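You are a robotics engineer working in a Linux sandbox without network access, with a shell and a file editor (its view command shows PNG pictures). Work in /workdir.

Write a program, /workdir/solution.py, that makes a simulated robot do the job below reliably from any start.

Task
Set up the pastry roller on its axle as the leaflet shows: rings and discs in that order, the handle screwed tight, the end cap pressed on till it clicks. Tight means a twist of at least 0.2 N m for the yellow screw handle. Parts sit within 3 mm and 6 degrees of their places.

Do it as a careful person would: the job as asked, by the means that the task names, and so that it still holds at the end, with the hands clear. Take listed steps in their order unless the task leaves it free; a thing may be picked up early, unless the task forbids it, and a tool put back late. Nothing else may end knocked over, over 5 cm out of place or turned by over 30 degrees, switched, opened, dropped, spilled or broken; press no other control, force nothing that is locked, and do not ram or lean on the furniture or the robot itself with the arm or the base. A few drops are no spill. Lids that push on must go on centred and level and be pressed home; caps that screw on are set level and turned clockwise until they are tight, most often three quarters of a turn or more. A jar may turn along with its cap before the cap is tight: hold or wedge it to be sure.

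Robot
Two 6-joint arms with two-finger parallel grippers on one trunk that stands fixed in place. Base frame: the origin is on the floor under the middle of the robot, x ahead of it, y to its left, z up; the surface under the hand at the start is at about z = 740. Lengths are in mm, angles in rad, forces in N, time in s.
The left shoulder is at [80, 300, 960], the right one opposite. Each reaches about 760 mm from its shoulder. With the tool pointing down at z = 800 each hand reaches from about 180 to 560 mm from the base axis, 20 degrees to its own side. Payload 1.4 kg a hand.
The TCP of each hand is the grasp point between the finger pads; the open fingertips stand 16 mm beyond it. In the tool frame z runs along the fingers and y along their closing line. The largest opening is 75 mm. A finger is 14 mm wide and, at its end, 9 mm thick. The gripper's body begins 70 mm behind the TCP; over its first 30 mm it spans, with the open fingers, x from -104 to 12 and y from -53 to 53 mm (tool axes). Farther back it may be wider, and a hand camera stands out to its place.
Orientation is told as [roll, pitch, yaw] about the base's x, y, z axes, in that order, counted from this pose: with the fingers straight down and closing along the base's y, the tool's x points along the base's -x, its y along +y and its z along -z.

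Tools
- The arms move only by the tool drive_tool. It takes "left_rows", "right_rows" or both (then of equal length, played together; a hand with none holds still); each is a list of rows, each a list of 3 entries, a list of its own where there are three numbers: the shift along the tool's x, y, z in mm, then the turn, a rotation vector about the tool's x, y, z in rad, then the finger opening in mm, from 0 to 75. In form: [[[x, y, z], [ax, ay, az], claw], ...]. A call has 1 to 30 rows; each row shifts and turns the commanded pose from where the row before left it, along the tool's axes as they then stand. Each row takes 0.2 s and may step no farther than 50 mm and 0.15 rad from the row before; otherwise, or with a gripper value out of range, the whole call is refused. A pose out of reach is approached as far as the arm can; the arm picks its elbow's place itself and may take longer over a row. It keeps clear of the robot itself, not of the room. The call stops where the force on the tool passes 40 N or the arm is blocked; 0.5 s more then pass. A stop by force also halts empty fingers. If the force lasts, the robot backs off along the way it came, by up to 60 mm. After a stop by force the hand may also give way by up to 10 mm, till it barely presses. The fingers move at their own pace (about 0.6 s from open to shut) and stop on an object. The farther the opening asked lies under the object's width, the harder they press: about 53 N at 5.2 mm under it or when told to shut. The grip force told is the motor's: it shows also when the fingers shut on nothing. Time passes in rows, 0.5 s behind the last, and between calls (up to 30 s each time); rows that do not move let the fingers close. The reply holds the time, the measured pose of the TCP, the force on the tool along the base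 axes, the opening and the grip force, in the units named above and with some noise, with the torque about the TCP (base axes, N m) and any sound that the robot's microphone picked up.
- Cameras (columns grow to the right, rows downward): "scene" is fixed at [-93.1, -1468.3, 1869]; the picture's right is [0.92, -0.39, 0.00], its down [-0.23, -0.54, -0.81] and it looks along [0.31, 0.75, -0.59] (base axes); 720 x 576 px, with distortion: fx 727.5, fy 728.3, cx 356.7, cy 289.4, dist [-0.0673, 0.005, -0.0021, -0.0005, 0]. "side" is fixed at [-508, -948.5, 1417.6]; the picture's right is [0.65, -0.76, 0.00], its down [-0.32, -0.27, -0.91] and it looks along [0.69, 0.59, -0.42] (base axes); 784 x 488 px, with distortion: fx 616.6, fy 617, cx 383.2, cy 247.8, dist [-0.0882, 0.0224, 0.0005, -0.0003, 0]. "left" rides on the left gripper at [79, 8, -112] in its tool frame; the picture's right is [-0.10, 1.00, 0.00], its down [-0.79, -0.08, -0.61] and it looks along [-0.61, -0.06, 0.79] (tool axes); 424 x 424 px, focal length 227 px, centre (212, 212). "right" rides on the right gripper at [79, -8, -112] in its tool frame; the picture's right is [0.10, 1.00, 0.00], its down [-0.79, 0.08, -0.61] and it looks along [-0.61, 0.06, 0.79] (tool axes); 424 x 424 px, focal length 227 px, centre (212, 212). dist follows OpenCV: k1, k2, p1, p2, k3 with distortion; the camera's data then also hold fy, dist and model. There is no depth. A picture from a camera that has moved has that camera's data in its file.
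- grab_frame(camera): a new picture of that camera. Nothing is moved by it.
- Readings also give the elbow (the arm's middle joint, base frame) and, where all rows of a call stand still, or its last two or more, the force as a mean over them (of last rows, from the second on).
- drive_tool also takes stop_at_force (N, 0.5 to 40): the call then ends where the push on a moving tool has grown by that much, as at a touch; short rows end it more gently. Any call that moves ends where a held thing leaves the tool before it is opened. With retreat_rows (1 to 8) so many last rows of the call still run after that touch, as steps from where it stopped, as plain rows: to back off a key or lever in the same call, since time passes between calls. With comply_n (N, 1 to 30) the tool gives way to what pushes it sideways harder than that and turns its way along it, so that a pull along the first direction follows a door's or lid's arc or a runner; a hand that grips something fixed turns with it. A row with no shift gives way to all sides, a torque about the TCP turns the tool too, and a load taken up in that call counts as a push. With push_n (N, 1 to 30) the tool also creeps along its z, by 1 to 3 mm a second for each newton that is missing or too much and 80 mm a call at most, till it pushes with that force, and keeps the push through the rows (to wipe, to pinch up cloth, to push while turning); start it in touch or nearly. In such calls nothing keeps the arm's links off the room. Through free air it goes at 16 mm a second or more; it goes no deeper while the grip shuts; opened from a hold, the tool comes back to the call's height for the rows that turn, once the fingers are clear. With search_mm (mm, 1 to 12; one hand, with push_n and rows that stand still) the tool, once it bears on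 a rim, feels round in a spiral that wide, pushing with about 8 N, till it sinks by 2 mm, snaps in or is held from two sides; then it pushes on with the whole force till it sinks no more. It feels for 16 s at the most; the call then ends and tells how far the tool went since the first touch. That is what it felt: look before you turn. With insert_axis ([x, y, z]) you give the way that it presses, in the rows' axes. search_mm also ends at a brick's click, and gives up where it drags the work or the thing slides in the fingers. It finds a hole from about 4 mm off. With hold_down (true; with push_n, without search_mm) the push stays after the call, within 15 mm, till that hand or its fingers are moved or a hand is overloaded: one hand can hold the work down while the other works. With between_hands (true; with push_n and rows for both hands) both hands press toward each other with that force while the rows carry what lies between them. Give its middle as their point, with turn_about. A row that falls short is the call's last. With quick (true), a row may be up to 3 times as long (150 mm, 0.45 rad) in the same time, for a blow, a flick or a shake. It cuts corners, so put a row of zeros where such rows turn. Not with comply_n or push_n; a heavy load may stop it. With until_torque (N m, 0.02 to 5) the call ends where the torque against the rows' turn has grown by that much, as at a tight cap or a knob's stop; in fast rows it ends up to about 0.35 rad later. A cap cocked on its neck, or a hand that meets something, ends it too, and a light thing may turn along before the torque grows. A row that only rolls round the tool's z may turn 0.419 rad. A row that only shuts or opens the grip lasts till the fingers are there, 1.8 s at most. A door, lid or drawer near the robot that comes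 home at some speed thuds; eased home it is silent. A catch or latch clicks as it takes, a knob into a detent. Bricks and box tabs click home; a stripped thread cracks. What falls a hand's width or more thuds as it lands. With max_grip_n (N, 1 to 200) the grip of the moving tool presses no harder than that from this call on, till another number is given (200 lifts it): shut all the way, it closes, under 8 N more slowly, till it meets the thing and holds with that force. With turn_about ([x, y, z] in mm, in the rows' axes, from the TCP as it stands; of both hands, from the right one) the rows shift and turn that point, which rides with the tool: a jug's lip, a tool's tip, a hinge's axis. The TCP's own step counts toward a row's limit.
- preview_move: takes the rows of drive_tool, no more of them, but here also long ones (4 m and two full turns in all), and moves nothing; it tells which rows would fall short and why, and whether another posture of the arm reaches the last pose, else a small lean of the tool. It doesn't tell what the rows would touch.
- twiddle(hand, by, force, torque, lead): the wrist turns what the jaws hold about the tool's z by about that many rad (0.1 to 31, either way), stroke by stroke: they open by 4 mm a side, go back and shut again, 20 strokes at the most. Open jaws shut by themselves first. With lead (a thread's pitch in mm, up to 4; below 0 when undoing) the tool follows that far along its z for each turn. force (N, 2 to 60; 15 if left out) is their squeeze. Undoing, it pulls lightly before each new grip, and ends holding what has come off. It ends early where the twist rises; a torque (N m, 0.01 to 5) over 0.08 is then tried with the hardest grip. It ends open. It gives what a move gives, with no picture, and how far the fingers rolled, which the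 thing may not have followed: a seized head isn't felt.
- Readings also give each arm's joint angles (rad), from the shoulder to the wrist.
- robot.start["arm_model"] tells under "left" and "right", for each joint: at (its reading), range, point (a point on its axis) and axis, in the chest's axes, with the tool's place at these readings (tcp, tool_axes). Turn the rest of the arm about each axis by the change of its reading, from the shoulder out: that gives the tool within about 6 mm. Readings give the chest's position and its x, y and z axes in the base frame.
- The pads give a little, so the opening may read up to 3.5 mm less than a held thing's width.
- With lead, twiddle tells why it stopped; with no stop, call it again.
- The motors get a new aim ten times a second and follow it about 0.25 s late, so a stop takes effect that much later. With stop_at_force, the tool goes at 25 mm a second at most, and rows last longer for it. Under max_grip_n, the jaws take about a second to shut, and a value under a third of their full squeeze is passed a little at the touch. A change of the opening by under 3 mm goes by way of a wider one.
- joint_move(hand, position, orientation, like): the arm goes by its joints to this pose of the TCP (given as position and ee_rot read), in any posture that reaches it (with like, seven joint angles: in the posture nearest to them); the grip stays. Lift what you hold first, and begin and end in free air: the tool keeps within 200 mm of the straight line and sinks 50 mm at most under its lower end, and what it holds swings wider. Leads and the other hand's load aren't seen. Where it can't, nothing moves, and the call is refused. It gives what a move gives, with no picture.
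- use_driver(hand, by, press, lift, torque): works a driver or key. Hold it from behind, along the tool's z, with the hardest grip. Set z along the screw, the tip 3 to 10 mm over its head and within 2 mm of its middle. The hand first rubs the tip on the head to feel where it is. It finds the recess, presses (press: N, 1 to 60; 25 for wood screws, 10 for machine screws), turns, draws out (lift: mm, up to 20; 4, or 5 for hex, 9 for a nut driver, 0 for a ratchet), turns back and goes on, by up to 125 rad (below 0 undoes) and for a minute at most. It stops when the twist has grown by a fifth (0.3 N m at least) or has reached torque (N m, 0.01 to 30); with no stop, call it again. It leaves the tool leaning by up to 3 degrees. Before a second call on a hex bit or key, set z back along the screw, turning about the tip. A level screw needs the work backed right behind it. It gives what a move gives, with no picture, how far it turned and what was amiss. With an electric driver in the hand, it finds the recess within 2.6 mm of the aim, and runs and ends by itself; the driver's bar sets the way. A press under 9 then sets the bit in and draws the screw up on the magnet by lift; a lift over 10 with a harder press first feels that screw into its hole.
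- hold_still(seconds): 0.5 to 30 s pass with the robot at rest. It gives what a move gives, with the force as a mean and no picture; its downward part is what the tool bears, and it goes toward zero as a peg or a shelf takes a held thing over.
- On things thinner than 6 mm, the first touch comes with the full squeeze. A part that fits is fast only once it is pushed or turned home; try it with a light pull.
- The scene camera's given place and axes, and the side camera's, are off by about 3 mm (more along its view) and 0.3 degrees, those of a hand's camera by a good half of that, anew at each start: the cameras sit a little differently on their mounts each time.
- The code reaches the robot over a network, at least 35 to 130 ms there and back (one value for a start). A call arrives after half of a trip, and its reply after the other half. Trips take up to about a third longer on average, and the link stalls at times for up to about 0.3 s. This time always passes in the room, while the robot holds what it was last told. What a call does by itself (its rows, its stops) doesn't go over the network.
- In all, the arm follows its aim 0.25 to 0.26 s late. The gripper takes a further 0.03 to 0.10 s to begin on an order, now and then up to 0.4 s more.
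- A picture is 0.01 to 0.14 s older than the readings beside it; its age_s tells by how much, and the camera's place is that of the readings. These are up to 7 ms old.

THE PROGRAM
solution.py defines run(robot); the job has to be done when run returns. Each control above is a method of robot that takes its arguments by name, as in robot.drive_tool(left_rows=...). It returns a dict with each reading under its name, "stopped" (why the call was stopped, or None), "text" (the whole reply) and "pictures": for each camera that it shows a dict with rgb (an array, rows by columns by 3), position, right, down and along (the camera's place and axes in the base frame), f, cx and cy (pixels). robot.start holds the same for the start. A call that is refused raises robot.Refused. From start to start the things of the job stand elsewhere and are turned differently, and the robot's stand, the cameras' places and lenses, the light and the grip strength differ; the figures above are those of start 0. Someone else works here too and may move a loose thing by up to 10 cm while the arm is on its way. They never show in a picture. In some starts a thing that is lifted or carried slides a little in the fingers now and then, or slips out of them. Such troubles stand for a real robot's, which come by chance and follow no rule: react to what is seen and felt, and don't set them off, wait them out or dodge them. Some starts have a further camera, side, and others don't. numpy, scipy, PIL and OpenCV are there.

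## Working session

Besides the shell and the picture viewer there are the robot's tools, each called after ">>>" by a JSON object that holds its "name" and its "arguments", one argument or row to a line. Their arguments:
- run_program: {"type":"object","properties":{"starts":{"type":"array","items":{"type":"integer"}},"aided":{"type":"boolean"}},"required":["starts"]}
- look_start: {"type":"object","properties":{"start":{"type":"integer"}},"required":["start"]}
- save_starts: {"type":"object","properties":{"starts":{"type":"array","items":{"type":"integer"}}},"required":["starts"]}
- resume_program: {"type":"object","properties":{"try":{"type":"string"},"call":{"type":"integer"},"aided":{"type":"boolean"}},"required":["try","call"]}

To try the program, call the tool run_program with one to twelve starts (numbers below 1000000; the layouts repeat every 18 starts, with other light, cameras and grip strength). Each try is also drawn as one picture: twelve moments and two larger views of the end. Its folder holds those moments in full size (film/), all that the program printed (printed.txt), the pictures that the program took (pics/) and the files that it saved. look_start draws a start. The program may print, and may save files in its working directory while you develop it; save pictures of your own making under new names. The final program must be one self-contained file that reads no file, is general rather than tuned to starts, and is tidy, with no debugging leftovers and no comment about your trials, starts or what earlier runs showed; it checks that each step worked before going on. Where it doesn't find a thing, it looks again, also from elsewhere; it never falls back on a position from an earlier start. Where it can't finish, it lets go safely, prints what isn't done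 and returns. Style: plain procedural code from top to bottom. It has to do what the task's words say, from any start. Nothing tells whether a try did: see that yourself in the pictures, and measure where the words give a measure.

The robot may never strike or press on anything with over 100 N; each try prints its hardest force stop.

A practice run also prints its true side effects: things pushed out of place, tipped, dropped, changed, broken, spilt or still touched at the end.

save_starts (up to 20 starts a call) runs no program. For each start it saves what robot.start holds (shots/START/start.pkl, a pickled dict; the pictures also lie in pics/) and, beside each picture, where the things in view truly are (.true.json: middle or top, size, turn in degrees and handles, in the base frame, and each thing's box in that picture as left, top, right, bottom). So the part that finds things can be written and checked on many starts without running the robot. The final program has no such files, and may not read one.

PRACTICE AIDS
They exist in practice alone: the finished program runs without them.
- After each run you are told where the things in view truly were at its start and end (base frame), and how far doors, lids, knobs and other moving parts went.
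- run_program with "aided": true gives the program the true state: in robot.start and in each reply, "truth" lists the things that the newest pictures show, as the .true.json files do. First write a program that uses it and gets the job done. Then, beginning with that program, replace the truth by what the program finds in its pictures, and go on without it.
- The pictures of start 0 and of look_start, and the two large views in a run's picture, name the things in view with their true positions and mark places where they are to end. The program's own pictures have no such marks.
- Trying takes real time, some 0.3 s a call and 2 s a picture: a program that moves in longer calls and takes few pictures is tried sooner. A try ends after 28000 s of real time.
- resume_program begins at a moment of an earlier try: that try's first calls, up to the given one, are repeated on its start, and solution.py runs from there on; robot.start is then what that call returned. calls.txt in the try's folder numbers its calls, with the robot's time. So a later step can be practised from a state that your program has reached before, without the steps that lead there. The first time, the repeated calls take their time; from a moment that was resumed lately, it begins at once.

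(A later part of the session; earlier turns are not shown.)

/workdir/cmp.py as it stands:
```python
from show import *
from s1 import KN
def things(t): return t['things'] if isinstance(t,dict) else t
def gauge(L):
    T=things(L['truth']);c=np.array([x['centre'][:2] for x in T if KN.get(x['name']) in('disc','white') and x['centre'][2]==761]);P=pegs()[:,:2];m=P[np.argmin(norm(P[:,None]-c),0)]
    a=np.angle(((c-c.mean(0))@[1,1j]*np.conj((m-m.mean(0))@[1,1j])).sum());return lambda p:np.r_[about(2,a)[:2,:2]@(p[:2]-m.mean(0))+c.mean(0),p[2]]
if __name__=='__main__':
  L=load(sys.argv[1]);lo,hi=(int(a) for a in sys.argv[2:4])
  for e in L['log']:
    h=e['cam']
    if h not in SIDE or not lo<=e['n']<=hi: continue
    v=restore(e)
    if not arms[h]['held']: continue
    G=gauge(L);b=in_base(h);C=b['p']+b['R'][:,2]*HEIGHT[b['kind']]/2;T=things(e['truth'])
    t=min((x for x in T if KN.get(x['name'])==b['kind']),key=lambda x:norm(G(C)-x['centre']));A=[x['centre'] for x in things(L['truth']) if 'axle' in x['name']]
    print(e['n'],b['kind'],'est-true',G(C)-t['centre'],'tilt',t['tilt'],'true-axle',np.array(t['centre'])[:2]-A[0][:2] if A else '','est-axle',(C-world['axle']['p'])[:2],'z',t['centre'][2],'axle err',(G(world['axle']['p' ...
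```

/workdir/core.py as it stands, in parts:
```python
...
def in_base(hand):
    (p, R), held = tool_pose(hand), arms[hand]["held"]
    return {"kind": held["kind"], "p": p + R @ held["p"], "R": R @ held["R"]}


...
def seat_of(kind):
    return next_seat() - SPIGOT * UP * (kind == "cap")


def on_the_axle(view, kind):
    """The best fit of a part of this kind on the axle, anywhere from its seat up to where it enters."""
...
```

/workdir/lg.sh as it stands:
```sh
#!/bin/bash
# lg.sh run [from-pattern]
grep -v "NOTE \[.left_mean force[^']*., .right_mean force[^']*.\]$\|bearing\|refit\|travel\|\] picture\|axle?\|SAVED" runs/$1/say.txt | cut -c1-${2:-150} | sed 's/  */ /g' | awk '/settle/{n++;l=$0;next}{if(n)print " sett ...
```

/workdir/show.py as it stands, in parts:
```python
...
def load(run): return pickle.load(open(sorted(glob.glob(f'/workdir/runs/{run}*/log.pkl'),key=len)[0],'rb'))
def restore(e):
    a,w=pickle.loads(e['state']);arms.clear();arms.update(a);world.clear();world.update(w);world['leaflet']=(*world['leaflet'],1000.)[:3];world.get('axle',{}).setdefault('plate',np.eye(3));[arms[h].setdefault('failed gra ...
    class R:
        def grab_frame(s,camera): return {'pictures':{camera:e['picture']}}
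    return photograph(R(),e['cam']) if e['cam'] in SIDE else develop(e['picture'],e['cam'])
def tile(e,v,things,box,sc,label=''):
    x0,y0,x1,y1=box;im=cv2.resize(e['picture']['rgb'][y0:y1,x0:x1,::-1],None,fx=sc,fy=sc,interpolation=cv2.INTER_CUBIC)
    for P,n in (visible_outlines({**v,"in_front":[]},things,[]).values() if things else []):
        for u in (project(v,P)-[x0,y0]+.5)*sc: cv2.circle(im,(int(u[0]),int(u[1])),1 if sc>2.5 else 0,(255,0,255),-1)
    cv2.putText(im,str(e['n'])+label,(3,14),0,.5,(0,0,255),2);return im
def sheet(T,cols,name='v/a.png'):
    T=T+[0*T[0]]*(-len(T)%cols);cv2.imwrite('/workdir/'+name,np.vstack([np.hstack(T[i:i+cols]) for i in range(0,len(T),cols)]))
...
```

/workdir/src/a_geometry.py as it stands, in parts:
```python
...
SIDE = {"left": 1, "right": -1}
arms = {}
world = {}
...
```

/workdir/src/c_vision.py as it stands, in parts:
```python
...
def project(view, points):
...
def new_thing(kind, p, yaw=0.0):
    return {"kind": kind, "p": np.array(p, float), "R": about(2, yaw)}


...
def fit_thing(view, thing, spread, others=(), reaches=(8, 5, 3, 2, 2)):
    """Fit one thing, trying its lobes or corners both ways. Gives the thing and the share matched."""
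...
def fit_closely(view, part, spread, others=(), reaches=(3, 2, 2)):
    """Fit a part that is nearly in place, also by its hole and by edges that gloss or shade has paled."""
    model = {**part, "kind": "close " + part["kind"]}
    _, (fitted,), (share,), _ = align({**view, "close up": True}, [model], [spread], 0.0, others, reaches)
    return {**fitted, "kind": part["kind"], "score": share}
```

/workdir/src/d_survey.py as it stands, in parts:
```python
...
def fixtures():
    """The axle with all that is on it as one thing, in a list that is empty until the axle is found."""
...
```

>>> {"name": "run_program", "arguments": {
  "starts": [78,84,77,79,80,74,89,73,76,81,87,75],
  "aided": true
}}

```text
start 78: the program ran to its end; ended at 735 s after 375 calls; force stops 0; side effects: none; picture: runs/022_start78/film.png
truly, at the start (base frame, mm): white guide ring middle [419.0, -217.0, 761.0], turned -90.0 degrees; yellow fluted disc middle [334.0, -44.0, 761.0], turned -90.0 degrees; orange ribbed ring middle [565.0, -438.0, 749.0], turned -6.0 degrees; yellow fluted disc middle [420.0, -131.0, 761.0], turned -90.0 degrees; green dotted ring middle [462.0, -485.0, 749.0], turned -100.0 degrees; yellow fluted disc middle [505.0, -217.0, 761.0], turned -90.0 degrees; blue grooved ring middle [469.0, -328.0, 749.0], turned 156.0 degrees; yellow fluted disc middle [334.0, -130.0, 761.0], turned -90.0 degrees; white guide ring middle [506.0, -45.0, 761.0], turned -90.0 degrees; yellow screw handle middle [377.0, -478.0, 772.0], turned 165.0 degrees; black end cap middle [629.0, -477.0, 749.0], turned -90.0 degrees; roller axle middle [388.0, -382.0, 844.0], turned -90.0 degrees; clear gift box middle [383.0, 328.0, 758.0], turned -90.0 degrees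; yellow pineapple cookie middle [326.0, 176.0, 757.0], turned -90.0 degrees; brown cocoa cookie middle [392.0, 176.0, 757.0], turned -90.0 degrees; brown cocoa cookie middle [326.0, 110.0, 757.0], turned -90.0 degrees
truly, at the end (base frame, mm): white guide ring middle [388.0, -382.0, 923.0], turned -141.0 degrees; yellow fluted disc middle [388.0, -382.0, 829.0], turned -153.0 degrees; orange ribbed ring middle [388.0, -382.0, 843.0], turned -8.0 degrees; yellow fluted disc middle [388.0, -382.0, 885.0], turned -124.0 degrees; green dotted ring middle [387.0, -382.0, 871.0], turned -93.0 degrees; yellow fluted disc middle [388.0, -382.0, 913.0], turned -154.0 degrees; blue grooved ring middle [387.0, -382.0, 899.0], turned -178.0 degrees; yellow fluted disc middle [387.0, -382.0, 857.0], turned -153.0 degrees; white guide ring middle [387.0, -382.0, 819.0], turned -137.0 degrees; yellow screw handle middle [388.0, -382.0, 960.0], turned 132.0 degrees; black end cap middle [388.0, -382.0, 992.0], turned -87.0 degrees; roller axle middle [388.0, -382.0, 844.0], turned -92.0 degrees; clear gift box middle [383.0, 328.0, 758.0], turned -90.0 degrees; yellow pineapple cookie middle [326.0, 176.0, 757.0], turned -90.0 degrees; red divider strip middle [517.0, 423.0, 760.0], turned -90.0 degrees
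The roller is set up.

start 84: the program ran to its end; ended at 884 s after 431 calls; force stops 0; side effects: none; picture: runs/022_start84/film.png
truly, at the start (base frame, mm): white guide ring middle [414.0, 127.0, 761.0], turned -45.0 degrees; yellow fluted disc middle [232.0, 188.0, 761.0], turned -45.0 degrees; orange ribbed ring middle [610.0, 38.0, 749.0], turned -37.0 degrees; yellow fluted disc middle [354.0, 188.0, 761.0], turned -45.0 degrees; green dotted ring middle [547.0, 216.0, 749.0], turned 65.0 degrees; yellow fluted disc middle [475.0, 188.0, 761.0], turned -45.0 degrees; blue grooved ring middle [307.0, 376.0, 749.0], turned -148.0 degrees; yellow fluted disc middle [293.0, 127.0, 761.0], turned -45.0 degrees; white guide ring middle [354.0, 310.0, 761.0], turned -45.0 degrees; yellow screw handle middle [523.0, 79.0, 772.0], turned -8.0 degrees; black end cap middle [523.0, 287.0, 749.0], turned 162.0 degrees; wooden peg board middle [354.0, 188.0, 751.0], turned -45.0 degrees; brown cocoa cookie middle [175.0, 402.0, 757.0], turned -45.0 degrees; yellow pineapple cookie middle [269.0, 495.0, 757.0], turned -45.0 degrees; roller axle middle [474.0, 4.0, 844.0], turned -45.0 degrees; yellow pineapple cookie middle [129.0, 355.0, 757.0], turned -45.0 degrees
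truly, at the end (base frame, mm): white guide ring middle [473.0, 4.0, 923.0], turned -58.0 degrees; yellow fluted disc middle [474.0, 5.0, 829.0], turned -170.0 degrees; orange ribbed ring middle [474.0, 4.0, 843.0], turned -43.0 degrees; yellow fluted disc middle [474.0, 4.0, 885.0], turned -59.0 degrees; green dotted ring middle [474.0, 4.0, 871.0], turned 31.0 degrees; yellow fluted disc middle [474.0, 4.0, 913.0], turned -82.0 degrees; blue grooved ring middle [474.0, 4.0, 899.0], turned -149.0 degrees; yellow fluted disc middle [474.0, 4.0, 857.0], turned -78.0 degrees; white guide ring middle [474.0, 4.0, 819.0], turned -78.0 degrees; yellow screw handle middle [474.0, 4.0, 960.0], turned 14.0 degrees; black end cap middle [474.0, 4.0, 992.0], turned 128.0 degrees; yellow pineapple cookie middle [175.0, 495.0, 757.0], turned -45.0 degrees; yellow pineapple cookie middle [269.0, 495.0, 757.0], turned -45.0 degrees; brown cocoa cookie middle [175.0, 402.0, 757.0], turned -45.0 degrees; brown cocoa cookie middle [222.0, 542.0, 757.0], turned -45.0 degrees; white sugar cookie middle [129.0, 448.0, 757.0], turned -45.0 degrees
The roller is set up.

start 77: the program ran to its end; ended at 880 s after 443 calls; force stops 0; side effects: none; picture: runs/022_start77/film.png
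truly, at the start (base frame, mm): white guide ring middle [427.0, 0.0, 761.0], turned -45.0 degrees; yellow fluted disc middle [244.0, 61.0, 761.0], turned -45.0 degrees; orange ribbed ring middle [449.0, -141.0, 749.0], turned -163.0 degrees; yellow fluted disc middle [366.0, 61.0, 761.0], turned -45.0 degrees; green dotted ring middle [672.0, -44.0, 749.0], turned 24.0 degrees; yellow fluted disc middle [487.0, 61.0, 761.0], turned -45.0 degrees; blue grooved ring middle [564.0, 22.0, 749.0], turned 110.0 degrees; yellow fluted disc middle [305.0, 0.0, 761.0], turned -45.0 degrees; white guide ring middle [366.0, 182.0, 761.0], turned -45.0 degrees; yellow screw handle middle [599.0, -91.0, 772.0], turned -43.0 degrees; black end cap middle [547.0, 220.0, 749.0], turned -137.0 degrees; brown cocoa cookie middle [211.0, 296.0, 757.0], turned -45.0 degrees; yellow pineapple cookie middle [164.0, 249.0, 757.0], turned -45.0 degrees; wooden peg board middle [366.0, 61.0, 751.0], turned -45.0 degrees; brown cocoa cookie middle [117.0, 202.0, 757.0], turned -45.0 degrees; long cookie tray middle [187.0, 319.0, 744.0], turned -45.0 degrees
truly, at the end (base frame, mm): white guide ring middle [509.0, -102.0, 923.0], turned -31.0 degrees; yellow fluted disc middle [509.0, -102.0, 885.0], turned -142.0 degrees; orange ribbed ring middle [509.0, -102.0, 843.0], turned -172.0 degrees; yellow fluted disc middle [509.0, -101.0, 829.0], turned -83.0 degrees; green dotted ring middle [509.0, -102.0, 871.0], turned 8.0 degrees; yellow fluted disc middle [509.0, -102.0, 913.0], turned -21.0 degrees; blue grooved ring middle [509.0, -102.0, 899.0], turned 120.0 degrees; yellow fluted disc middle [509.0, -101.0, 857.0], turned -83.0 degrees; white guide ring middle [509.0, -101.0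, 819.0], turned -109.0 degrees; yellow screw handle middle [509.0, -102.0, 960.0], turned -36.0 degrees; black end cap middle [509.0, -102.0, 993.0], turned 171.0 degrees; brown cocoa cookie middle [257.0, 436.0, 757.0], turned -45.0 degrees; yellow pineapple cookie middle [211.0, 389.0, 757.0], turned -45.0 degrees; yellow pineapple cookie middle [304.0, 389.0, 757.0], turned -45.0 degrees; white sugar cookie middle [164.0, 342.0, 757.0], turned -45.0 degrees; brown cocoa cookie middle [211.0, 296.0, 757.0], turned -45.0 degrees
The roller is set up.

start 79: the program ran to its end; ended at 970 s after 500 calls; force stops 0; side effects: none; picture: runs/022_start79/film.png
truly, at the start (base frame, mm): white guide ring middle [479.0, -29.0, 761.0], turned -48.0 degrees; yellow fluted disc middle [300.0, 41.0, 761.0], turned -48.0 degrees; orange ribbed ring middle [710.0, -29.0, 749.0], turned 80.0 degrees; yellow fluted disc middle [421.0, 35.0, 761.0], turned -48.0 degrees; green dotted ring middle [581.0, -67.0, 749.0], turned 28.0 degrees; yellow fluted disc middle [542.0, 28.0, 761.0], turned -48.0 degrees; blue grooved ring middle [286.0, 166.0, 749.0], turned -138.0 degrees; yellow fluted disc middle [357.0, -23.0, 761.0], turned -48.0 degrees; white guide ring middle [427.0, 156.0, 761.0], turned -48.0 degrees; yellow screw handle middle [564.0, 201.0, 772.0], turned -72.0 degrees; black end cap middle [523.0, -252.0, 749.0], turned -42.0 degrees; brown cocoa cookie middle [153.0, 167.0, 757.0], turned -45.0 degrees; yellow pineapple cookie middle [199.0, 214.0, 757.0], turned -45.0 degrees; brown cocoa cookie middle [246.0, 260.0, 757.0], turned -45.0 degrees; brown cocoa cookie middle [153.0, 260.0, 757.0], turned -45.0 degrees; wooden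 peg board middle [421.0, 35.0, 751.0], turned -48.0 degrees
truly, at the end (base frame, mm): white guide ring middle [545.0, -137.0, 819.0], turned -65.0 degrees; yellow fluted disc middle [545.0, -137.0, 857.0], turned -119.0 degrees; orange ribbed ring middle [545.0, -137.0, 843.0], turned 90.0 degrees; yellow fluted disc middle [545.0, -137.0, 885.0], turned -89.0 degrees; green dotted ring middle [545.0, -137.0, 871.0], turned -10.0 degrees; yellow fluted disc middle [545.0, -137.0, 913.0], turned -29.0 degrees; blue grooved ring middle [545.0, -137.0, 899.0], turned 174.0 degrees; yellow fluted disc middle [545.0, -137.0, 829.0], turned -94.0 degrees; white guide ring middle [545.0, -137.0, 923.0], turned -74.0 degrees; yellow screw handle middle [545.0, -137.0, 960.0], turned -100.0 degrees; black end cap middle [545.0, -137.0, 993.0], turned -29.0 degrees; leaflet middle [310.0, 661.0, 873.0], turned -45.0 degrees; brown cocoa cookie middle [293.0, 400.0, 757.0], turned -45.0 degrees; yellow pineapple cookie middle [246.0, 354.0, 757.0], turned -45.0 degrees; red divider strip middle [113.0, 570.0, 760.0], turned -45.0 degrees; red divider strip middle [89.0, 546.0, 760.0], turned -45.0 degrees
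The roller is set up.

start 80: the program ran to its end; ended at 154 s after 62 calls; force stops 0; side effects: none; picture: runs/022_start80/film.png
truly, at the start (base frame, mm): white guide ring middle [450.0, 92.0, 761.0], turned -45.0 degrees; yellow fluted disc middle [267.0, 153.0, 761.0], turned -45.0 degrees; orange ribbed ring middle [622.0, 185.0, 749.0], turned -73.0 degrees; yellow fluted disc middle [389.0, 153.0, 761.0], turned -45.0 degrees; green dotted ring middle [411.0, -30.0, 753.0], turned -168.0 degrees; yellow fluted disc middle [511.0, 153.0, 761.0], turned -45.0 degrees; blue grooved ring middle [305.0, 8.0, 749.0], turned -108.0 degrees; yellow fluted disc middle [328.0, 92.0, 761.0], turned -45.0 degrees; white guide ring middle [389.0, 274.0, 761.0], turned -45.0 degrees; yellow screw handle middle [603.0, -45.0, 772.0], turned 76.0 degrees; black end cap middle [509.0, 308.0, 749.0], turned 41.0 degrees; wooden peg board middle [389.0, 153.0, 751.0], turned -45.0 degrees; roller axle middle [509.0, -31.0, 844.0], turned -45.0 degrees; yellow pineapple cookie middle [164.0, 320.0, 757.0], turned -45.0 degrees; brown cocoa cookie middle [117.0, 273.0, 757.0], turned -45.0 degrees; brown cocoa cookie middle [211.0, 366.0, 757.0], turned -45.0 degrees
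truly, at the end (base frame, mm): white guide ring middle [449.0, 90.0, 761.0], turned -45.0 degrees; yellow fluted disc middle [267.0, 150.0, 761.0], turned -45.0 degrees; orange ribbed ring middle [622.0, 185.0, 749.0], turned -73.0 degrees; yellow fluted disc middle [388.0, 151.0, 761.0], turned -45.0 degrees; green dotted ring middle [412.0, -32.0, 753.0], turned -167.0 degrees; yellow fluted disc middle [510.0, 151.0, 761.0], turned -45.0 degrees; blue grooved ring middle [305.0, 8.0, 749.0], turned -108.0 degrees; yellow fluted disc middle [328.0, 90.0, 761.0], turned -45.0 degrees; white guide ring middle [388.0, 271.0, 761.0], turned -37.0 degrees; yellow screw handle middle [603.0, -45.0, 772.0], turned 76.0 degrees; black end cap middle [509.0, 308.0, 749.0], turned 41.0 degrees; yellow pineapple cookie middle [211.0, 460.0, 757.0], turned -45.0 degrees; white sugar cookie middle [164.0, 413.0, 757.0], turned -45.0 degrees; brown cocoa cookie middle [257.0, 506.0, 757.0], turned -45.0 degrees; brown cocoa cookie middle [211.0, 366.0, 757.0], turned -45.0 degrees; yellow pineapple cookie middle [304.0, 460.0, 757.0], turned -45.0 degrees
Not finished: a move is out of the arm's reach. Still to go on: white guide ring, fluted disc, orange ring, fluted disc, green ring, fluted disc, blue ring, fluted disc, white guide ring, screw handle, end cap.

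start 74: the program ran to its end; ended at 795 s after 399 calls; force stops 0; side effects: none; picture: runs/022_start74/film.png
truly, at the start (base frame, mm): white guide ring middle [455.0, -4.0, 761.0], turned -40.0 degrees; yellow fluted disc middle [268.0, 42.0, 761.0], turned -40.0 degrees; orange ribbed ring middle [716.0, -43.0, 749.0], turned -180.0 degrees; yellow fluted disc middle [389.0, 52.0, 761.0], turned -40.0 degrees; green dotted ring middle [631.0, -115.0, 749.0], turned -90.0 degrees; yellow fluted disc middle [510.0, 62.0, 761.0], turned -40.0 degrees; blue grooved ring middle [520.0, 187.0, 749.0], turned -17.0 degrees; yellow fluted disc middle [333.0, -14.0, 761.0], turned -40.0 degrees; white guide ring middle [380.0, 173.0, 761.0], turned -40.0 degrees; yellow screw handle middle [416.0, 293.0, 772.0], turned 58.0 degrees; black end cap middle [513.0, -174.0, 749.0], turned -75.0 degrees; brown cocoa cookie middle [257.0, 436.0, 757.0], turned -45.0 degrees; yellow pineapple cookie middle [304.0, 389.0, 757.0], turned -45.0 degrees; yellow pineapple cookie middle [211.0, 389.0, 757.0], turned -45.0 degrees; white sugar cookie middle [164.0, 342.0, 757.0], turned -45.0 degrees; roller axle middle [509.0, -102.0, 844.0], turned -45.0 degrees
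truly, at the end (base frame, mm): white guide ring middle [509.0, -102.0, 923.0], turned -36.0 degrees; yellow fluted disc middle [509.0, -102.0, 857.0], turned -114.0 degrees; orange ribbed ring middle [509.0, -102.0, 843.0], turned -177.0 degrees; yellow fluted disc middle [509.0, -102.0, 885.0], turned -54.0 degrees; green dotted ring middle [509.0, -102.0, 871.0], turned -95.0 degrees; yellow fluted disc middle [509.0, -102.0, 913.0], turned -24.0 degrees; blue grooved ring middle [509.0, -102.0, 899.0], turned -42.0 degrees; yellow fluted disc middle [509.0, -102.0, 829.0], turned -39.0 degrees; white guide ring middle [509.0, -102.0, 819.0], turned -75.0 degrees; yellow screw handle middle [509.0, -102.0, 960.0], turned 36.0 degrees; black end cap middle [509.0, -102.0, 993.0], turned -126.0 degrees; brown cocoa cookie middle [257.0, 436.0, 757.0], turned -45.0 degrees; yellow pineapple cookie middle [211.0, 389.0, 757.0], turned -45.0 degrees; yellow pineapple cookie middle [304.0, 389.0, 757.0], turned -45.0 degrees; white sugar cookie middle [164.0, 342.0, 757.0], turned -45.0 degrees; leaflet middle [275.0, 696.0, 873.0], turned -45.0 degrees
The roller is set up.

start 89: the program ran to its end; ended at 927 s after 486 calls; force stops 0; side effects: none; picture: runs/022_start89/film.png
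truly, at the start (base frame, mm): white guide ring middle [386.0, 85.0, 761.0], turned -44.0 degrees; yellow fluted disc middle [202.0, 142.0, 761.0], turned -44.0 degrees; orange ribbed ring middle [381.0, 349.0, 749.0], turned -57.0 degrees; yellow fluted disc middle [324.0, 144.0, 761.0], turned -44.0 degrees; green dotted ring middle [217.0, 309.0, 749.0], turned 146.0 degrees; yellow fluted disc middle [445.0, 147.0, 761.0], turned -44.0 degrees; blue grooved ring middle [538.0, 111.0, 749.0], turned -91.0 degrees; yellow fluted disc middle [264.0, 82.0, 761.0], turned -44.0 degrees; white guide ring middle [321.0, 266.0, 761.0], turned -44.0 degrees; yellow screw handle middle [573.0, -65.0, 772.0], turned 124.0 degrees; black end cap middle [409.0, 285.0, 749.0], turned 23.0 degrees; roller axle middle [438.0, -31.0, 844.0], turned -45.0 degrees; brown cocoa cookie middle [140.0, 366.0, 757.0], turned -45.0 degrees; yellow pineapple cookie middle [233.0, 460.0, 757.0], turned -45.0 degrees; yellow pineapple cookie middle [93.0, 320.0, 757.0], turned -45.0 degrees; long cookie tray middle [117.0, 390.0, 744.0], turned -45.0 degrees
truly, at the end (base frame, mm): white guide ring middle [438.0, -31.0, 819.0], turned -60.0 degrees; yellow fluted disc middle [438.0, -31.0, 913.0], turned -119.0 degrees; orange ribbed ring middle [438.0, -31.0, 843.0], turned -110.0 degrees; yellow fluted disc middle [438.0, -31.0, 885.0], turned -60.0 degrees; green dotted ring middle [438.0, -31.0, 871.0], turned 71.0 degrees; yellow fluted disc middle [438.0, -31.0, 857.0], turned -89.0 degrees; blue grooved ring middle [438.0, -31.0, 899.0], turned -114.0 degrees; yellow fluted disc middle [438.0, -31.0, 829.0], turned -80.0 degrees; white guide ring middle [439.0, -31.0,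 923.0], turned -24.0 degrees; yellow screw handle middle [438.0, -31.0, 960.0], turned 142.0 degrees; black end cap middle [438.0, -31.0, 992.0], turned -16.0 degrees; yellow pineapple cookie middle [233.0, 460.0, 757.0], turned -45.0 degrees; brown cocoa cookie middle [187.0, 506.0, 757.0], turned -45.0 degrees; yellow pineapple cookie middle [140.0, 460.0, 757.0], turned -45.0 degrees; brown cocoa cookie middle [140.0, 366.0, 757.0], turned -45.0 degrees; white sugar cookie middle [93.0, 413.0, 757.0], turned -45.0 degrees
The roller is set up.

start 73: the program ran to its end; ended at 911 s after 447 calls; force stops 0; side effects: none; picture: runs/022_start73/film.png
truly, at the start (base frame, mm): white guide ring middle [414.0, 55.0, 761.0], turned -41.0 degrees; yellow fluted disc middle [228.0, 104.0, 761.0], turned -41.0 degrees; orange ribbed ring middle [443.0, 287.0, 749.0], turned 53.0 degrees; yellow fluted disc middle [349.0, 111.0, 761.0], turned -41.0 degrees; green dotted ring middle [336.0, -60.0, 754.0], turned -30.0 degrees; yellow fluted disc middle [471.0, 119.0, 761.0], turned -41.0 degrees; blue grooved ring middle [528.0, 233.0, 749.0], turned -140.0 degrees; yellow fluted disc middle [292.0, 47.0, 761.0], turned -41.0 degrees; white guide ring middle [341.0, 233.0, 761.0], turned -41.0 degrees; yellow screw handle middle [588.0, 70.0, 772.0], turned -118.0 degrees; black end cap middle [660.0, 45.0, 749.0], turned 178.0 degrees; roller axle middle [474.0, -66.0, 844.0], turned -45.0 degrees; wooden peg board middle [349.0, 111.0, 751.0], turned -41.0 degrees; brown cocoa cookie middle [175.0, 331.0, 757.0], turned -45.0 degrees; yellow pineapple cookie middle [269.0, 424.0, 757.0], turned -45.0 degrees; yellow pineapple cookie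 middle [129.0, 284.0, 757.0], turned -45.0 degrees
truly, at the end (base frame, mm): white guide ring middle [473.0, -66.0, 819.0], turned -28.0 degrees; yellow fluted disc middle [474.0, -67.0, 857.0], turned -177.0 degrees; orange ribbed ring middle [474.0, -67.0, 843.0], turned 3.0 degrees; yellow fluted disc middle [473.0, -66.0, 829.0], turned -73.0 degrees; green dotted ring middle [474.0, -67.0, 871.0], turned -62.0 degrees; yellow fluted disc middle [474.0, -67.0, 913.0], turned -87.0 degrees; blue grooved ring middle [474.0, -67.0, 899.0], turned 175.0 degrees; yellow fluted disc middle [474.0, -66.0, 885.0], turned -82.0 degrees; white guide ring middle [474.0, -67.0, 923.0], turned -73.0 degrees; yellow screw handle middle [474.0, -66.0, 960.0], turned -118.0 degrees; black end cap middle [474.0, -66.0, 993.0], turned 159.0 degrees; brown cocoa cookie middle [222.0, 471.0, 757.0], turned -45.0 degrees; yellow pineapple cookie middle [175.0, 424.0, 757.0], turned -45.0 degrees; yellow pineapple cookie middle [269.0, 424.0, 757.0], turned -45.0 degrees; white sugar cookie middle [129.0, 378.0, 757.0], turned -45.0 degrees; brown cocoa cookie middle [175.0, 331.0, 757.0], turned -45.0 degrees
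The roller is set up.

start 76: the program ran to its end; ended at 699 s after 359 calls; force stops 0; side effects: none; picture: runs/022_start76/film.png
truly, at the start (base frame, mm): white guide ring middle [436.0, 2.0, 761.0], turned -91.0 degrees; yellow fluted disc middle [352.0, 175.0, 761.0], turned -91.0 degrees; orange ribbed ring middle [614.0, -83.0, 749.0], turned 44.0 degrees; yellow fluted disc middle [437.0, 88.0, 761.0], turned -91.0 degrees; green dotted ring middle [584.0, 94.0, 749.0], turned -162.0 degrees; yellow fluted disc middle [522.0, 1.0, 761.0], turned -91.0 degrees; blue grooved ring middle [604.0, 187.0, 749.0], turned -92.0 degrees; yellow fluted disc middle [351.0, 89.0, 761.0], turned -91.0 degrees; white guide ring middle [524.0, 173.0, 761.0], turned -91.0 degrees; yellow screw handle middle [270.0, 23.0, 772.0], turned 89.0 degrees; black end cap middle [472.0, -199.0, 749.0], turned 97.0 degrees; roller axle middle [388.0, -132.0, 844.0], turned -90.0 degrees; yellow pineapple cookie middle [326.0, 426.0, 757.0], turned -90.0 degrees; brown cocoa cookie middle [326.0, 360.0, 757.0], turned -90.0 degrees; brown cocoa cookie middle [392.0, 426.0, 757.0], turned -90.0 degrees; yellow pineapple cookie middle [392.0, 360.0, 757.0], turned -90.0 degrees
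truly, at the end (base frame, mm): white guide ring middle [387.0, -132.0, 819.0], turned -102.0 degrees; yellow fluted disc middle [388.0, -132.0, 884.0], turned -99.0 degrees; orange ribbed ring middle [387.0, -132.0, 843.0], turned 48.0 degrees; yellow fluted disc middle [387.0, -132.0, 829.0], turned -110.0 degrees; green dotted ring middle [387.0, -132.0, 870.0], turned 168.0 degrees; yellow fluted disc middle [387.0, -132.0, 857.0], turned -110.0 degrees; blue grooved ring middle [388.0, -132.0, 898.0], turned -133.0 degrees; yellow fluted disc middle [388.0, -132.0, 912.0], turned -86.0 degrees; white guide ring middle [388.0, -131.0, 922.0], turned -109.0 degrees; yellow screw handle middle [270.0, 23.0, 772.0], turned 89.0 degrees; black end cap middle [472.0, -199.0, 749.0], turned 97.0 degrees; yellow pineapple cookie middle [326.0, 426.0, 757.0], turned -90.0 degrees; brown cocoa cookie middle [326.0, 360.0, 757.0], turned -90.0 degrees; brown cocoa cookie middle [392.0, 426.0, 757.0], turned -90.0 degrees; yellow pineapple cookie middle [392.0, 360.0, 757.0], turned -90.0 degrees; clear gift box middle [383.0, 578.0, 758.0], turned -90.0 degrees
Not finished: the white guide ring lies out of reach. Still to go on: white guide ring, screw handle, end cap.

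start 81: the program ran to its end; ended at 716 s after 396 calls; force stops 0; side effects: none; picture: runs/022_start81/film.png
truly, at the start (base frame, mm): white guide ring middle [358.0, -364.0, 761.0], turned -88.0 degrees; yellow fluted disc middle [267.0, -195.0, 761.0], turned -88.0 degrees; orange ribbed ring middle [404.0, -83.0, 749.0], turned 27.0 degrees; yellow fluted disc middle [355.0, -278.0, 761.0], turned -88.0 degrees; green dotted ring middle [270.0, -472.0, 749.0], turned 46.0 degrees; yellow fluted disc middle [444.0, -361.0, 761.0], turned -88.0 degrees; blue grooved ring middle [574.0, -297.0, 749.0], turned -92.0 degrees; yellow fluted disc middle [269.0, -281.0, 761.0], turned -88.0 degrees; white guide ring middle [438.0, -189.0, 761.0], turned -88.0 degrees; yellow screw handle middle [442.0, -540.0, 772.0], turned -149.0 degrees; black end cap middle [560.0, -515.0, 749.0], turned 168.0 degrees; roller axle middle [338.0, -482.0, 844.0], turned -90.0 degrees; clear gift box middle [333.0, 228.0, 758.0], turned -90.0 degrees; red divider strip middle [467.0, 323.0, 760.0], turned -90.0 degrees; wooden peg board middle [355.0, -278.0, 751.0], turned -88.0 degrees; red divider strip middle [500.0, 323.0, 760.0], turned -90.0 degrees
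truly, at the end (base frame, mm): white guide ring middle [338.0, -482.0, 819.0], turned -94.0 degrees; yellow fluted disc middle [338.0, -482.0, 885.0], turned -171.0 degrees; orange ribbed ring middle [338.0, -482.0, 843.0], turned -63.0 degrees; yellow fluted disc middle [338.0, -482.0, 857.0], turned -142.0 degrees; green dotted ring middle [338.0, -482.0, 871.0], turned 11.0 degrees; yellow fluted disc middle [338.0, -482.0, 829.0], turned -82.0 degrees; blue grooved ring middle [338.0, -482.0, 899.0], turned -155.0 degrees; yellow fluted disc middle [338.0, -482.0, 913.0], turned -171.0 degrees; white guide ring middle [338.0, -482.0, 923.0], turned -131.0 degrees; yellow screw handle middle [338.0, -482.0, 960.0], turned -168.0 degrees; black end cap middle [338.0, -482.0, 993.0], turned 157.0 degrees; roller axle middle [338.0, -482.0, 844.0], turned -92.0 degrees; wooden peg board middle [355.0, -278.0, 751.0], turned -88.0 degrees; clear gift box middle [333.0, 228.0, 758.0], turned -90.0 degrees; red divider strip middle [467.0, 323.0, 760.0], turned -90.0 degrees; red divider strip middle [500.0, 323.0, 760.0], turned -90.0 degrees
The roller is set up.

start 87: the program ran to its end; ended at 890 s after 462 calls; force stops 0; side effects: none; picture: runs/022_start87/film.png
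truly, at the start (base frame, mm): white guide ring middle [389.0, 121.0, 761.0], turned -44.0 degrees; yellow fluted disc middle [205.0, 178.0, 761.0], turned -44.0 degrees; orange ribbed ring middle [489.0, 18.0, 749.0], turned 46.0 degrees; yellow fluted disc middle [327.0, 180.0, 761.0], turned -44.0 degrees; green dotted ring middle [586.0, 73.0, 749.0], turned 112.0 degrees; yellow fluted disc middle [449.0, 182.0, 761.0], turned -44.0 degrees; blue grooved ring middle [411.0, 332.0, 749.0], turned 136.0 degrees; yellow fluted disc middle [267.0, 119.0, 761.0], turned -44.0 degrees; white guide ring middle [325.0, 302.0, 761.0], turned -44.0 degrees; yellow screw handle middle [546.0, 153.0, 772.0], turned -138.0 degrees; black end cap middle [558.0, -103.0, 749.0], turned 47.0 degrees; roller axle middle [438.0, -31.0, 844.0], turned -45.0 degrees; wooden peg board middle [327.0, 180.0, 751.0], turned -44.0 degrees; brown cocoa cookie middle [140.0, 366.0, 757.0], turned -45.0 degrees; yellow pineapple cookie middle [233.0, 460.0, 757.0], turned -45.0 degrees; leaflet middle [617.0, 348.0, 873.0], turned -49.0 degrees
truly, at the end (base frame, mm): white guide ring middle [438.0, -31.0, 923.0], turned -93.0 degrees; yellow fluted disc middle [438.0, -31.0, 913.0], turned -134.0 degrees; orange ribbed ring middle [438.0, -31.0, 843.0], turned 125.0 degrees; yellow fluted disc middle [438.0, -31.0, 829.0], turned -80.0 degrees; green dotted ring middle [438.0, -31.0, 871.0], turned 101.0 degrees; yellow fluted disc middle [438.0, -31.0, 885.0], turned -89.0 degrees; blue grooved ring middle [438.0, -31.0, 899.0], turned 86.0 degrees; yellow fluted disc middle [438.0, -31.0, 857.0], turned 2.0 degrees; white guide ring middle [438.0, -31.0, 819.0], turned -71.0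 degrees; yellow screw handle middle [438.0, -31.0, 960.0], turned 116.0 degrees; black end cap middle [438.0, -31.0, 992.0], turned 57.0 degrees; yellow pineapple cookie middle [233.0, 460.0, 757.0], turned -45.0 degrees; brown cocoa cookie middle [186.0, 506.0, 757.0], turned -45.0 degrees; yellow pineapple cookie middle [140.0, 460.0, 757.0], turned -45.0 degrees; brown cocoa cookie middle [140.0, 366.0, 757.0], turned -45.0 degrees; long cookie tray middle [117.0, 390.0, 744.0], turned -45.0 degrees
The roller is set up.

start 75: the program ran to its end; ended at 898 s after 472 calls; force stops 0; side effects: none; picture: runs/022_start75/film.png
truly, at the start (base frame, mm): white guide ring middle [442.0, 25.0, 761.0], turned -48.0 degrees; yellow fluted disc middle [263.0, 96.0, 761.0], turned -48.0 degrees; orange ribbed ring middle [519.0, -25.0, 749.0], turned -25.0 degrees; yellow fluted disc middle [385.0, 89.0, 761.0], turned -48.0 degrees; green dotted ring middle [670.0, 55.0, 749.0], turned -82.0 degrees; yellow fluted disc middle [506.0, 83.0, 761.0], turned -48.0 degrees; blue grooved ring middle [400.0, -77.0, 754.0], turned -55.0 degrees; yellow fluted disc middle [321.0, 32.0, 761.0], turned -48.0 degrees; white guide ring middle [392.0, 211.0, 761.0], turned -48.0 degrees; yellow screw handle middle [578.0, -155.0, 772.0], turned -90.0 degrees; black end cap middle [514.0, -210.0, 749.0], turned -32.0 degrees; brown cocoa cookie middle [257.0, 436.0, 757.0], turned -45.0 degrees; yellow pineapple cookie middle [304.0, 389.0, 757.0], turned -45.0 degrees; yellow pineapple cookie middle [211.0, 389.0, 757.0], turned -45.0 degrees; roller axle middle [509.0, -102.0, 844.0], turned -45.0 degrees; white sugar cookie middle [164.0, 342.0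, 757.0], turned -45.0 degrees
truly, at the end (base frame, mm): white guide ring middle [509.0, -102.0, 819.0], turned -97.0 degrees; yellow fluted disc middle [509.0, -102.0, 913.0], turned -114.0 degrees; orange ribbed ring middle [509.0, -102.0, 843.0], turned 18.0 degrees; yellow fluted disc middle [509.0, -102.0, 829.0], turned -90.0 degrees; green dotted ring middle [509.0, -102.0, 871.0], turned -95.0 degrees; yellow fluted disc middle [509.0, -102.0, 885.0], turned -61.0 degrees; blue grooved ring middle [509.0, -102.0, 899.0], turned -45.0 degrees; yellow fluted disc middle [509.0, -101.0, 857.0], turned -85.0 degrees; white guide ring middle [509.0, -102.0, 923.0], turned -79.0 degrees; yellow screw handle middle [509.0, -102.0, 960.0], turned -147.0 degrees; black end cap middle [509.0, -102.0, 992.0], turned -20.0 degrees; brown cocoa cookie middle [257.0, 436.0, 757.0], turned -45.0 degrees; yellow pineapple cookie middle [211.0, 389.0, 757.0], turned -45.0 degrees; white sugar cookie middle [164.0, 342.0, 757.0], turned -45.0 degrees; yellow pineapple cookie middle [304.0, 389.0, 757.0], turned -45.0 degrees; leaflet middle [275.0, 696.0, 873.0], turned -45.0 degrees
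The roller is set up.
```

```bash
cd /workdir && python3 ev.py 022 | cut -c1-420; ./lg.sh 022_start80 170 | tail -32 | grep -v "^ *[~^]*$\|File"; ./lg.sh 022_start76 170 | tail -30 | grep -v "^ *[~^]*$\|File" | head -20
```

```text
022_start73 wR dR oL oL s s oL dR dR gR dR bL bL dL wL <288 axle [-1. -0.  3.] 0.69> hR hR s s thr-6 T0.26 T0.49 <416 axle [ 3.  1. -1.] 0.90> cL cL snap15 | call 447 real 1453 cpu 123.
022_start74 SEARCH-orange SEARCH-handle wR dR DRAG <83 seen 7mm 0.79> <90 seen 18mm 0.74> oR dR gR s dR bR dR wR hR <256 gripoff 3mm 0.02rad 0.79> s s thr-7 T0.25 T0.58 <370 axle [ 3.  0. -1.] 0.90> cR <380 gripoff 0mm 0.02rad 0.53> snap15 | call 399 real 1301 cpu 94.4
022_start75 wR s dR oL oL oL <139 slid 5mm 0.05rad 0.83> s s <[148] NOTE ["stopped in row 10 (left hand): the force on the tool changed by as much as was asked; the commanded pose now lies on > <152 axle [-1.  0.  2.] 0.95> dR dR gL gL <192 gripoff 3mm 0.03rad 0.86> dL bR bR s dR wR <315 axle [-1.  0.  1.] 0.57> hR s s thr-7 T0.28 T0.51 <446 axle [3. 1. 0.] 0.91> cR snap15 | call 472 real 1470 cpu 120.
022_start76 wR dR oR <80 slid 2mm 0.09rad 0.87> dR gL gL <146 seen 1mm 0.19> gL dL bL dL wL <274 axle [-1.  0.  1.] 0.40> <276 axle [-1. -0.  1.] 0.35> <278 axle [-0.  1.  1.] 0.34> SEARCH-white SEARCH-white SEARCH-white SEARCH-white DRAG <292 seen 3mm 0.61> <299 seen 39mm 0.21> SEARCH-white SEARCH-white SEARCH-white SEARCH-white SEARCH-white DRAG <315 seen 3mm 0.60> <325 seen 13mm 0.18> SEARCH-white DRAG <329 seen 3
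022_start77 hR* wR dR oR dR DRAG <151 seen 10mm 0.81> gR dR bR dR wR hR thr-6 T0.35 cL cL s snap15 | call 443 real 1417 cpu 139.
022_start78 wR dR oR dR gR dR bR dR wR hR s s thr-6 T0.24 T0.49 cR snap15 | call 375 real 1259 cpu 85.5
022_start79 SEARCH-handle gR* s wR dR DRAG <121 seen 16mm 0.63> oR dR gR dR bR dR s wR hL hL* hR hR thr-8 T0.27 T0.61 cR snap15 <496 axle [1. 0. 5.] 1.00> | call 500 real 1503 cpu 130.
022_start80 wR | call 62 real 336. cpu 46.8
022_start81 wR dR oR <81 gripoff 4mm 0.08rad 0.80> dR gR dR bR dR wR hR s s thr-8 T0.27 T0.21 T0.36 cR snap15 | call 396 real 1253 cpu 83.3
022_start84 wR <42 gripoff 7mm 0.01rad 0.77> <44 slid 5mm 0.04rad 0.79> dR s oR <91 gripoff 4mm 0.00rad 0.90> s dR <115 gripoff 4mm 0.05rad 0.85> s gL gL dL bL <219 slid 3mm 0.09rad 0.86> dL wL hL thr-7 T0.23 T0.54 <404 axle [ 3. -1. -1.] 0.93> cL snap15 <427 axle [ 1. -1. 10.] 0.98> | call 431 real 1475 cpu 126.
022_start87 wR dR oL oL dL gL dL s bL <226 axle [-1. -2.  1.] 0.89> dL* dR dR wR hR s s thr-6 T0.21 T0.34 T0.59 <433 axle [-0.  3. -1.] 0.81> cR s snap10 | call 462 real 1457 cpu 126.
022_start89 wR dR oL oL <108 slid 4mm 0.10rad 0.78> <122 axle [0. 1. 2.] 0.88> dL gL* gL s dL bL s dL* dL wL <294 seen 7mm 0.82> wL <297 seen 4mm 0.60> wL wL hR hR thr-8 T0.27 T0.56 cL cL snap10 | call 486 real 1456 cpu 132.
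disc [519.35 152.33 756. ] 0.62 True
handle [606.53 -48.59 740. ] 0.57 True
PLAN white [399.08 278.02 756. ] ('right', np.float64(1.0402725906424464), np.float64(0.6981317007977318), None)
 seen white [401.09 280.53 756. ] [2.01 2.51 0. ] [0. 0. 1.] 0.94 True [0.78 0.46 0.94]
 settle x8 [-1.19 -2.34 -5.49]
 grip 51.8 [-2.48 -1.2 -5.3 ]
Traceback (most recent call last):
<run_path>.Unfinished: a move is out of the arm's reach
 hold [ 2.07 -0.01 11.19] [-2.12 0.19 0.51] [ 0. -0. -0.] 0.85 0.85 51.9
 hold [-0.05 0.18 11.69] [-0.49 -0.02 0.77] [-0. 0.01 0. ] 0.86 0.86 51.9
 settle x8 [-0.37 -3.19 -0.07]
 sink [-1.31 -0.59 1.42] [-1.4 -0.1 0. ]
calls 62 real 336.21533727645874 cpu 46.858869353
 seen white [640.73 531.16 740. ] [12.15 3.91 -4.16] [0. 0. 1.] 0.18 True [ 0. -0.12 0.18]
 SEARCH white [628.58 527.25 744.16]
DRAG left [678.16 421.11 739.98] [ -0. -100. 0.] [ 0.41 0.57 -0.71] -0.10509676301242675
 seen white [676.86 418.86 741.11] [-1.29 -2.25 1.13] [0.69 0.02 0.73] 0.58 False [0.48 0.58 0.16]
 SEARCH white [678.16 421.11 739.98]
 SEARCH white [699. 744. 748.]
 SEARCH white [444. 816. 748.]
 SEARCH white [624. 225. 748.]
DRAG left [713. 137.08 744.46] [-95.11 30.9 0. ] [ 0.65 -0.39 -0.65] 8.41374262367275e-17
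 seen white [715.4 140.56 744. ] [ 2.41 3.48 -0.46] [ 0.5 -0.02 0.87] 0.59 False [0.49 0.59 0.13]
 settle x1 [-1.06 -0.93 0.97]
 hooked [-3.77 1.43 -5.21] [-5. 0.5 4.6]
 drawn [-0.14 -0.94 -5.21] [4.4 0. 0. ]
 seen white [619.98 172.59 741.59] [-0.32 1.13 -2.41] [ 0.31 -0.21 0.93] 0.11 False [0. 0.11 0.04]
 SEARCH white [620.3 171.46 744. ]
 SEARCH white [699. 744. 748.]
Traceback (most recent call last):
```

```bash
cd /workdir && cat > t49.py <<'E'
# on-axle fits: t49.py kind run:n ...
from cmp import *
T=[];kind=sys.argv[1]
for a in sys.argv[2:]:
    run,n=a.split(':');L=load(run);e=[e for e in L['log'] if e['n']==int(n)][0];v=restore(e);h=e['cam']
    if kind in('white','handle','cap') or 1:
        f=on_the_axle(v,kind);u=np.int32(project(v,seat_of(kind)[None])[0]);x,y=np.clip(u,70,424-70)
        T.append(tile(e,v,[],[x-70,y-70,x+70,y+70],2.2))
        T.append(tile(e,v,[{**f,'kind':'close '+kind}],[x-70,y-70,x+70,y+70],2.2,' %.2f'%f['score']))
        print(a,f['p']-seat_of(kind),f['score'],fit_thing(v,new_thing(kind,seat_of(kind)),[1,1,2,.02,.02,.1],fixtures(),(3,2))[1],fit_closely(v,new_thing(kind,seat_of(kind)),[1,1,2,.02,.02,.1],fixtures())['score'])
sheet(T,4)
E
python3 t49.py white 022_start76:274 022_start76:276 022_start76:278 021_start69:286 022_start75:315 022_start73:288
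```

```text
022_start76:274 [-1.   0.   1.2] 0.3975609756097561 0.0975609756097561 0.8212290502793296
022_start76:276 [-0.8 -0.3  0.7] 0.35 0.05 0.9552238805970149
022_start76:278 [-0.3  1.1  1. ] 0.33999999999999997 0.02564102564102564 0.9294117647058824
021_start69:286 [-0.3 -0.3  0.8] 0.3657894736842105 0.06578947368421052 0.6842105263157895
022_start75:315 [-0.9  0.3  1.3] 0.5658227848101265 0.26582278481012656 0.8083832335329342
022_start73:288 [-0.9 -0.4  3.4] 0.6908045977011494 0.39080459770114945 0.9117647058823529
```

View /workdir/v/a.png

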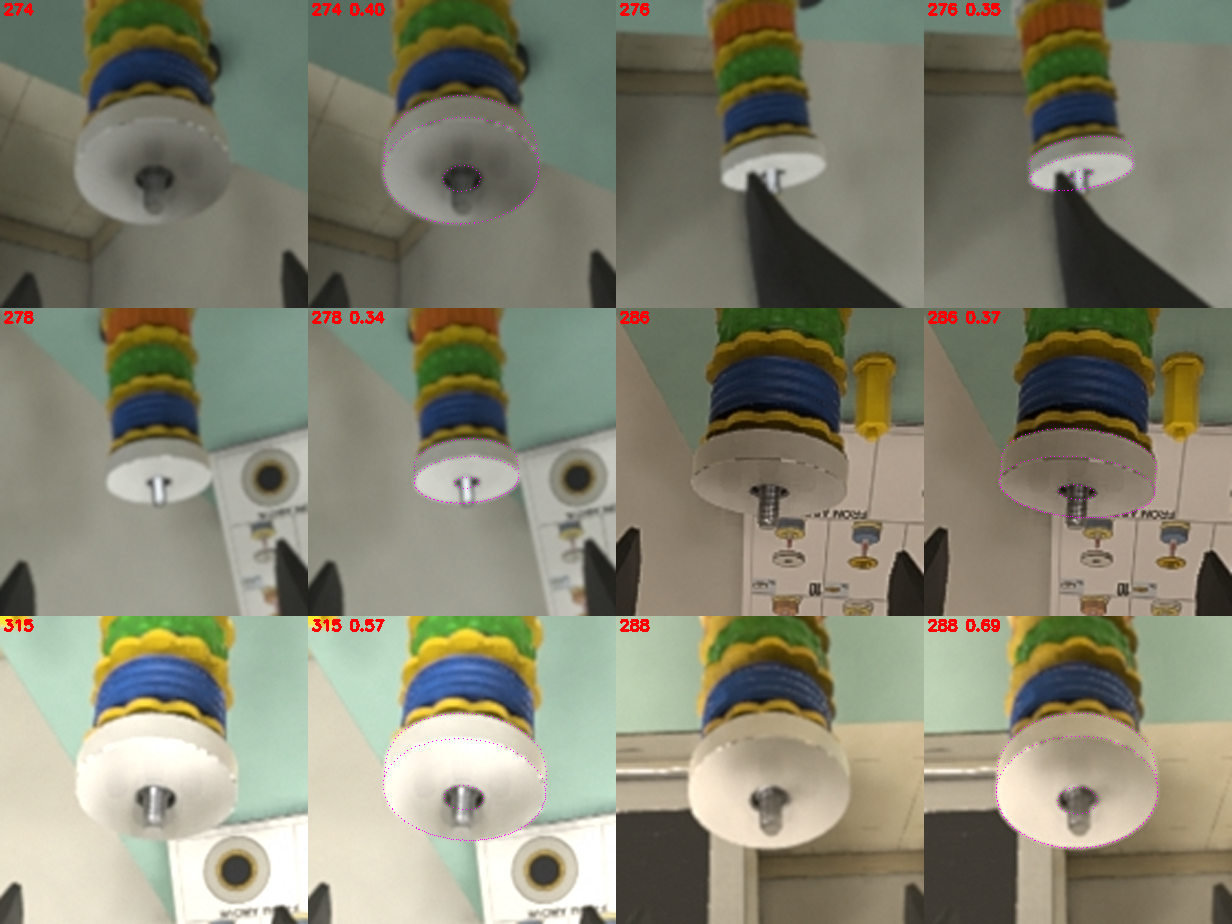

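```bash
cd /workdir && sed -n '/\[293\]/,/\[305\]/p' runs/022_start89/say.txt | grep -v "settle\|travel" | cut -c1-140 | head -5;  sed -n '/\[294\]/,/SAVED/p' runs/022_start89/say.txt | grep -v "settle\|travel\|refit" | cut -c1-140 | head -16; cat > t50.py <<'E'
from cmp import *
T=[]
for a in sys.argv[1:]:
    run,n=a.split(':');L=load(run);e=[e for e in L['log'] if e['n']==int(n)][0];v=restore(e);h=e['cam']
    th=[world['board']]+fixtures()+world['parts']
    if h in SIDE and arms[h]['held']: th.append(in_base(h))
    T.append(tile(e,v,th,[62,0,362,260],1.6,' '+run))
sheet(T,3)
E
python3 t50.py 022_start89:294 022_start89:297 022_start84:427 022_start79:496 022_start74:90 022_start79:121
```

```text
 [294] picture left
  bearing [-0.4  -0.96  0.83] [0.23 0.19 0.11] [0.7 0. ] [222]
  seen white [320.43 275.19 760.49] [-1.51  5.79  4.49] [-0.18  0.43  0.89] 0.82 False [0.94 0.82 0.38]
PLAN white [320.43 275.19 760.49] ('left', np.float64(0.9522116546782644), np.float64(0.5235987755982988), None)
 [297] picture left
  bearing [0. 0. 0.] [0. 0. 0.] [0. 0.] [0]
  seen white [317.74 272.61 760.74] [-2.69 -2.57  0.25] [-0.26  0.28  0.92] 0.60 False [0.84 0.6  0.3 ]
PLAN white [317.74 272.61 760.74] ('left', np.float64(-0.9785216677897675), np.float64(0.5235987755982988), None)
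 [300] picture left
  bearing [ 0.55 -2.15 -0.27] [0.12 0.21 0.09] [0.58 0.21] [249]
  seen white [320.34 275.36 760.33] [ 2.6   2.74 -0.41] [-0.18  0.41  0.89] 0.80 False [0.98 0.8  0.17]
PLAN white [320.34 275.36 760.33] ('left', np.float64(-1.3161043738452256), np.float64(0.4363323129985824), None)
 [302] picture left
  bearing [ 1.84 -0.89 -1.88] [-0.14  0.21 -0.21] [0.39 0.23] [207]
  seen white [320.88 275.36 760.35] [0.54 0.01 0.01] [-0.18  0.41  0.89] 0.81 False [0.94 0.81 0.18]
  grip 53.3 [ 0.43 -1.29  0.74]
```

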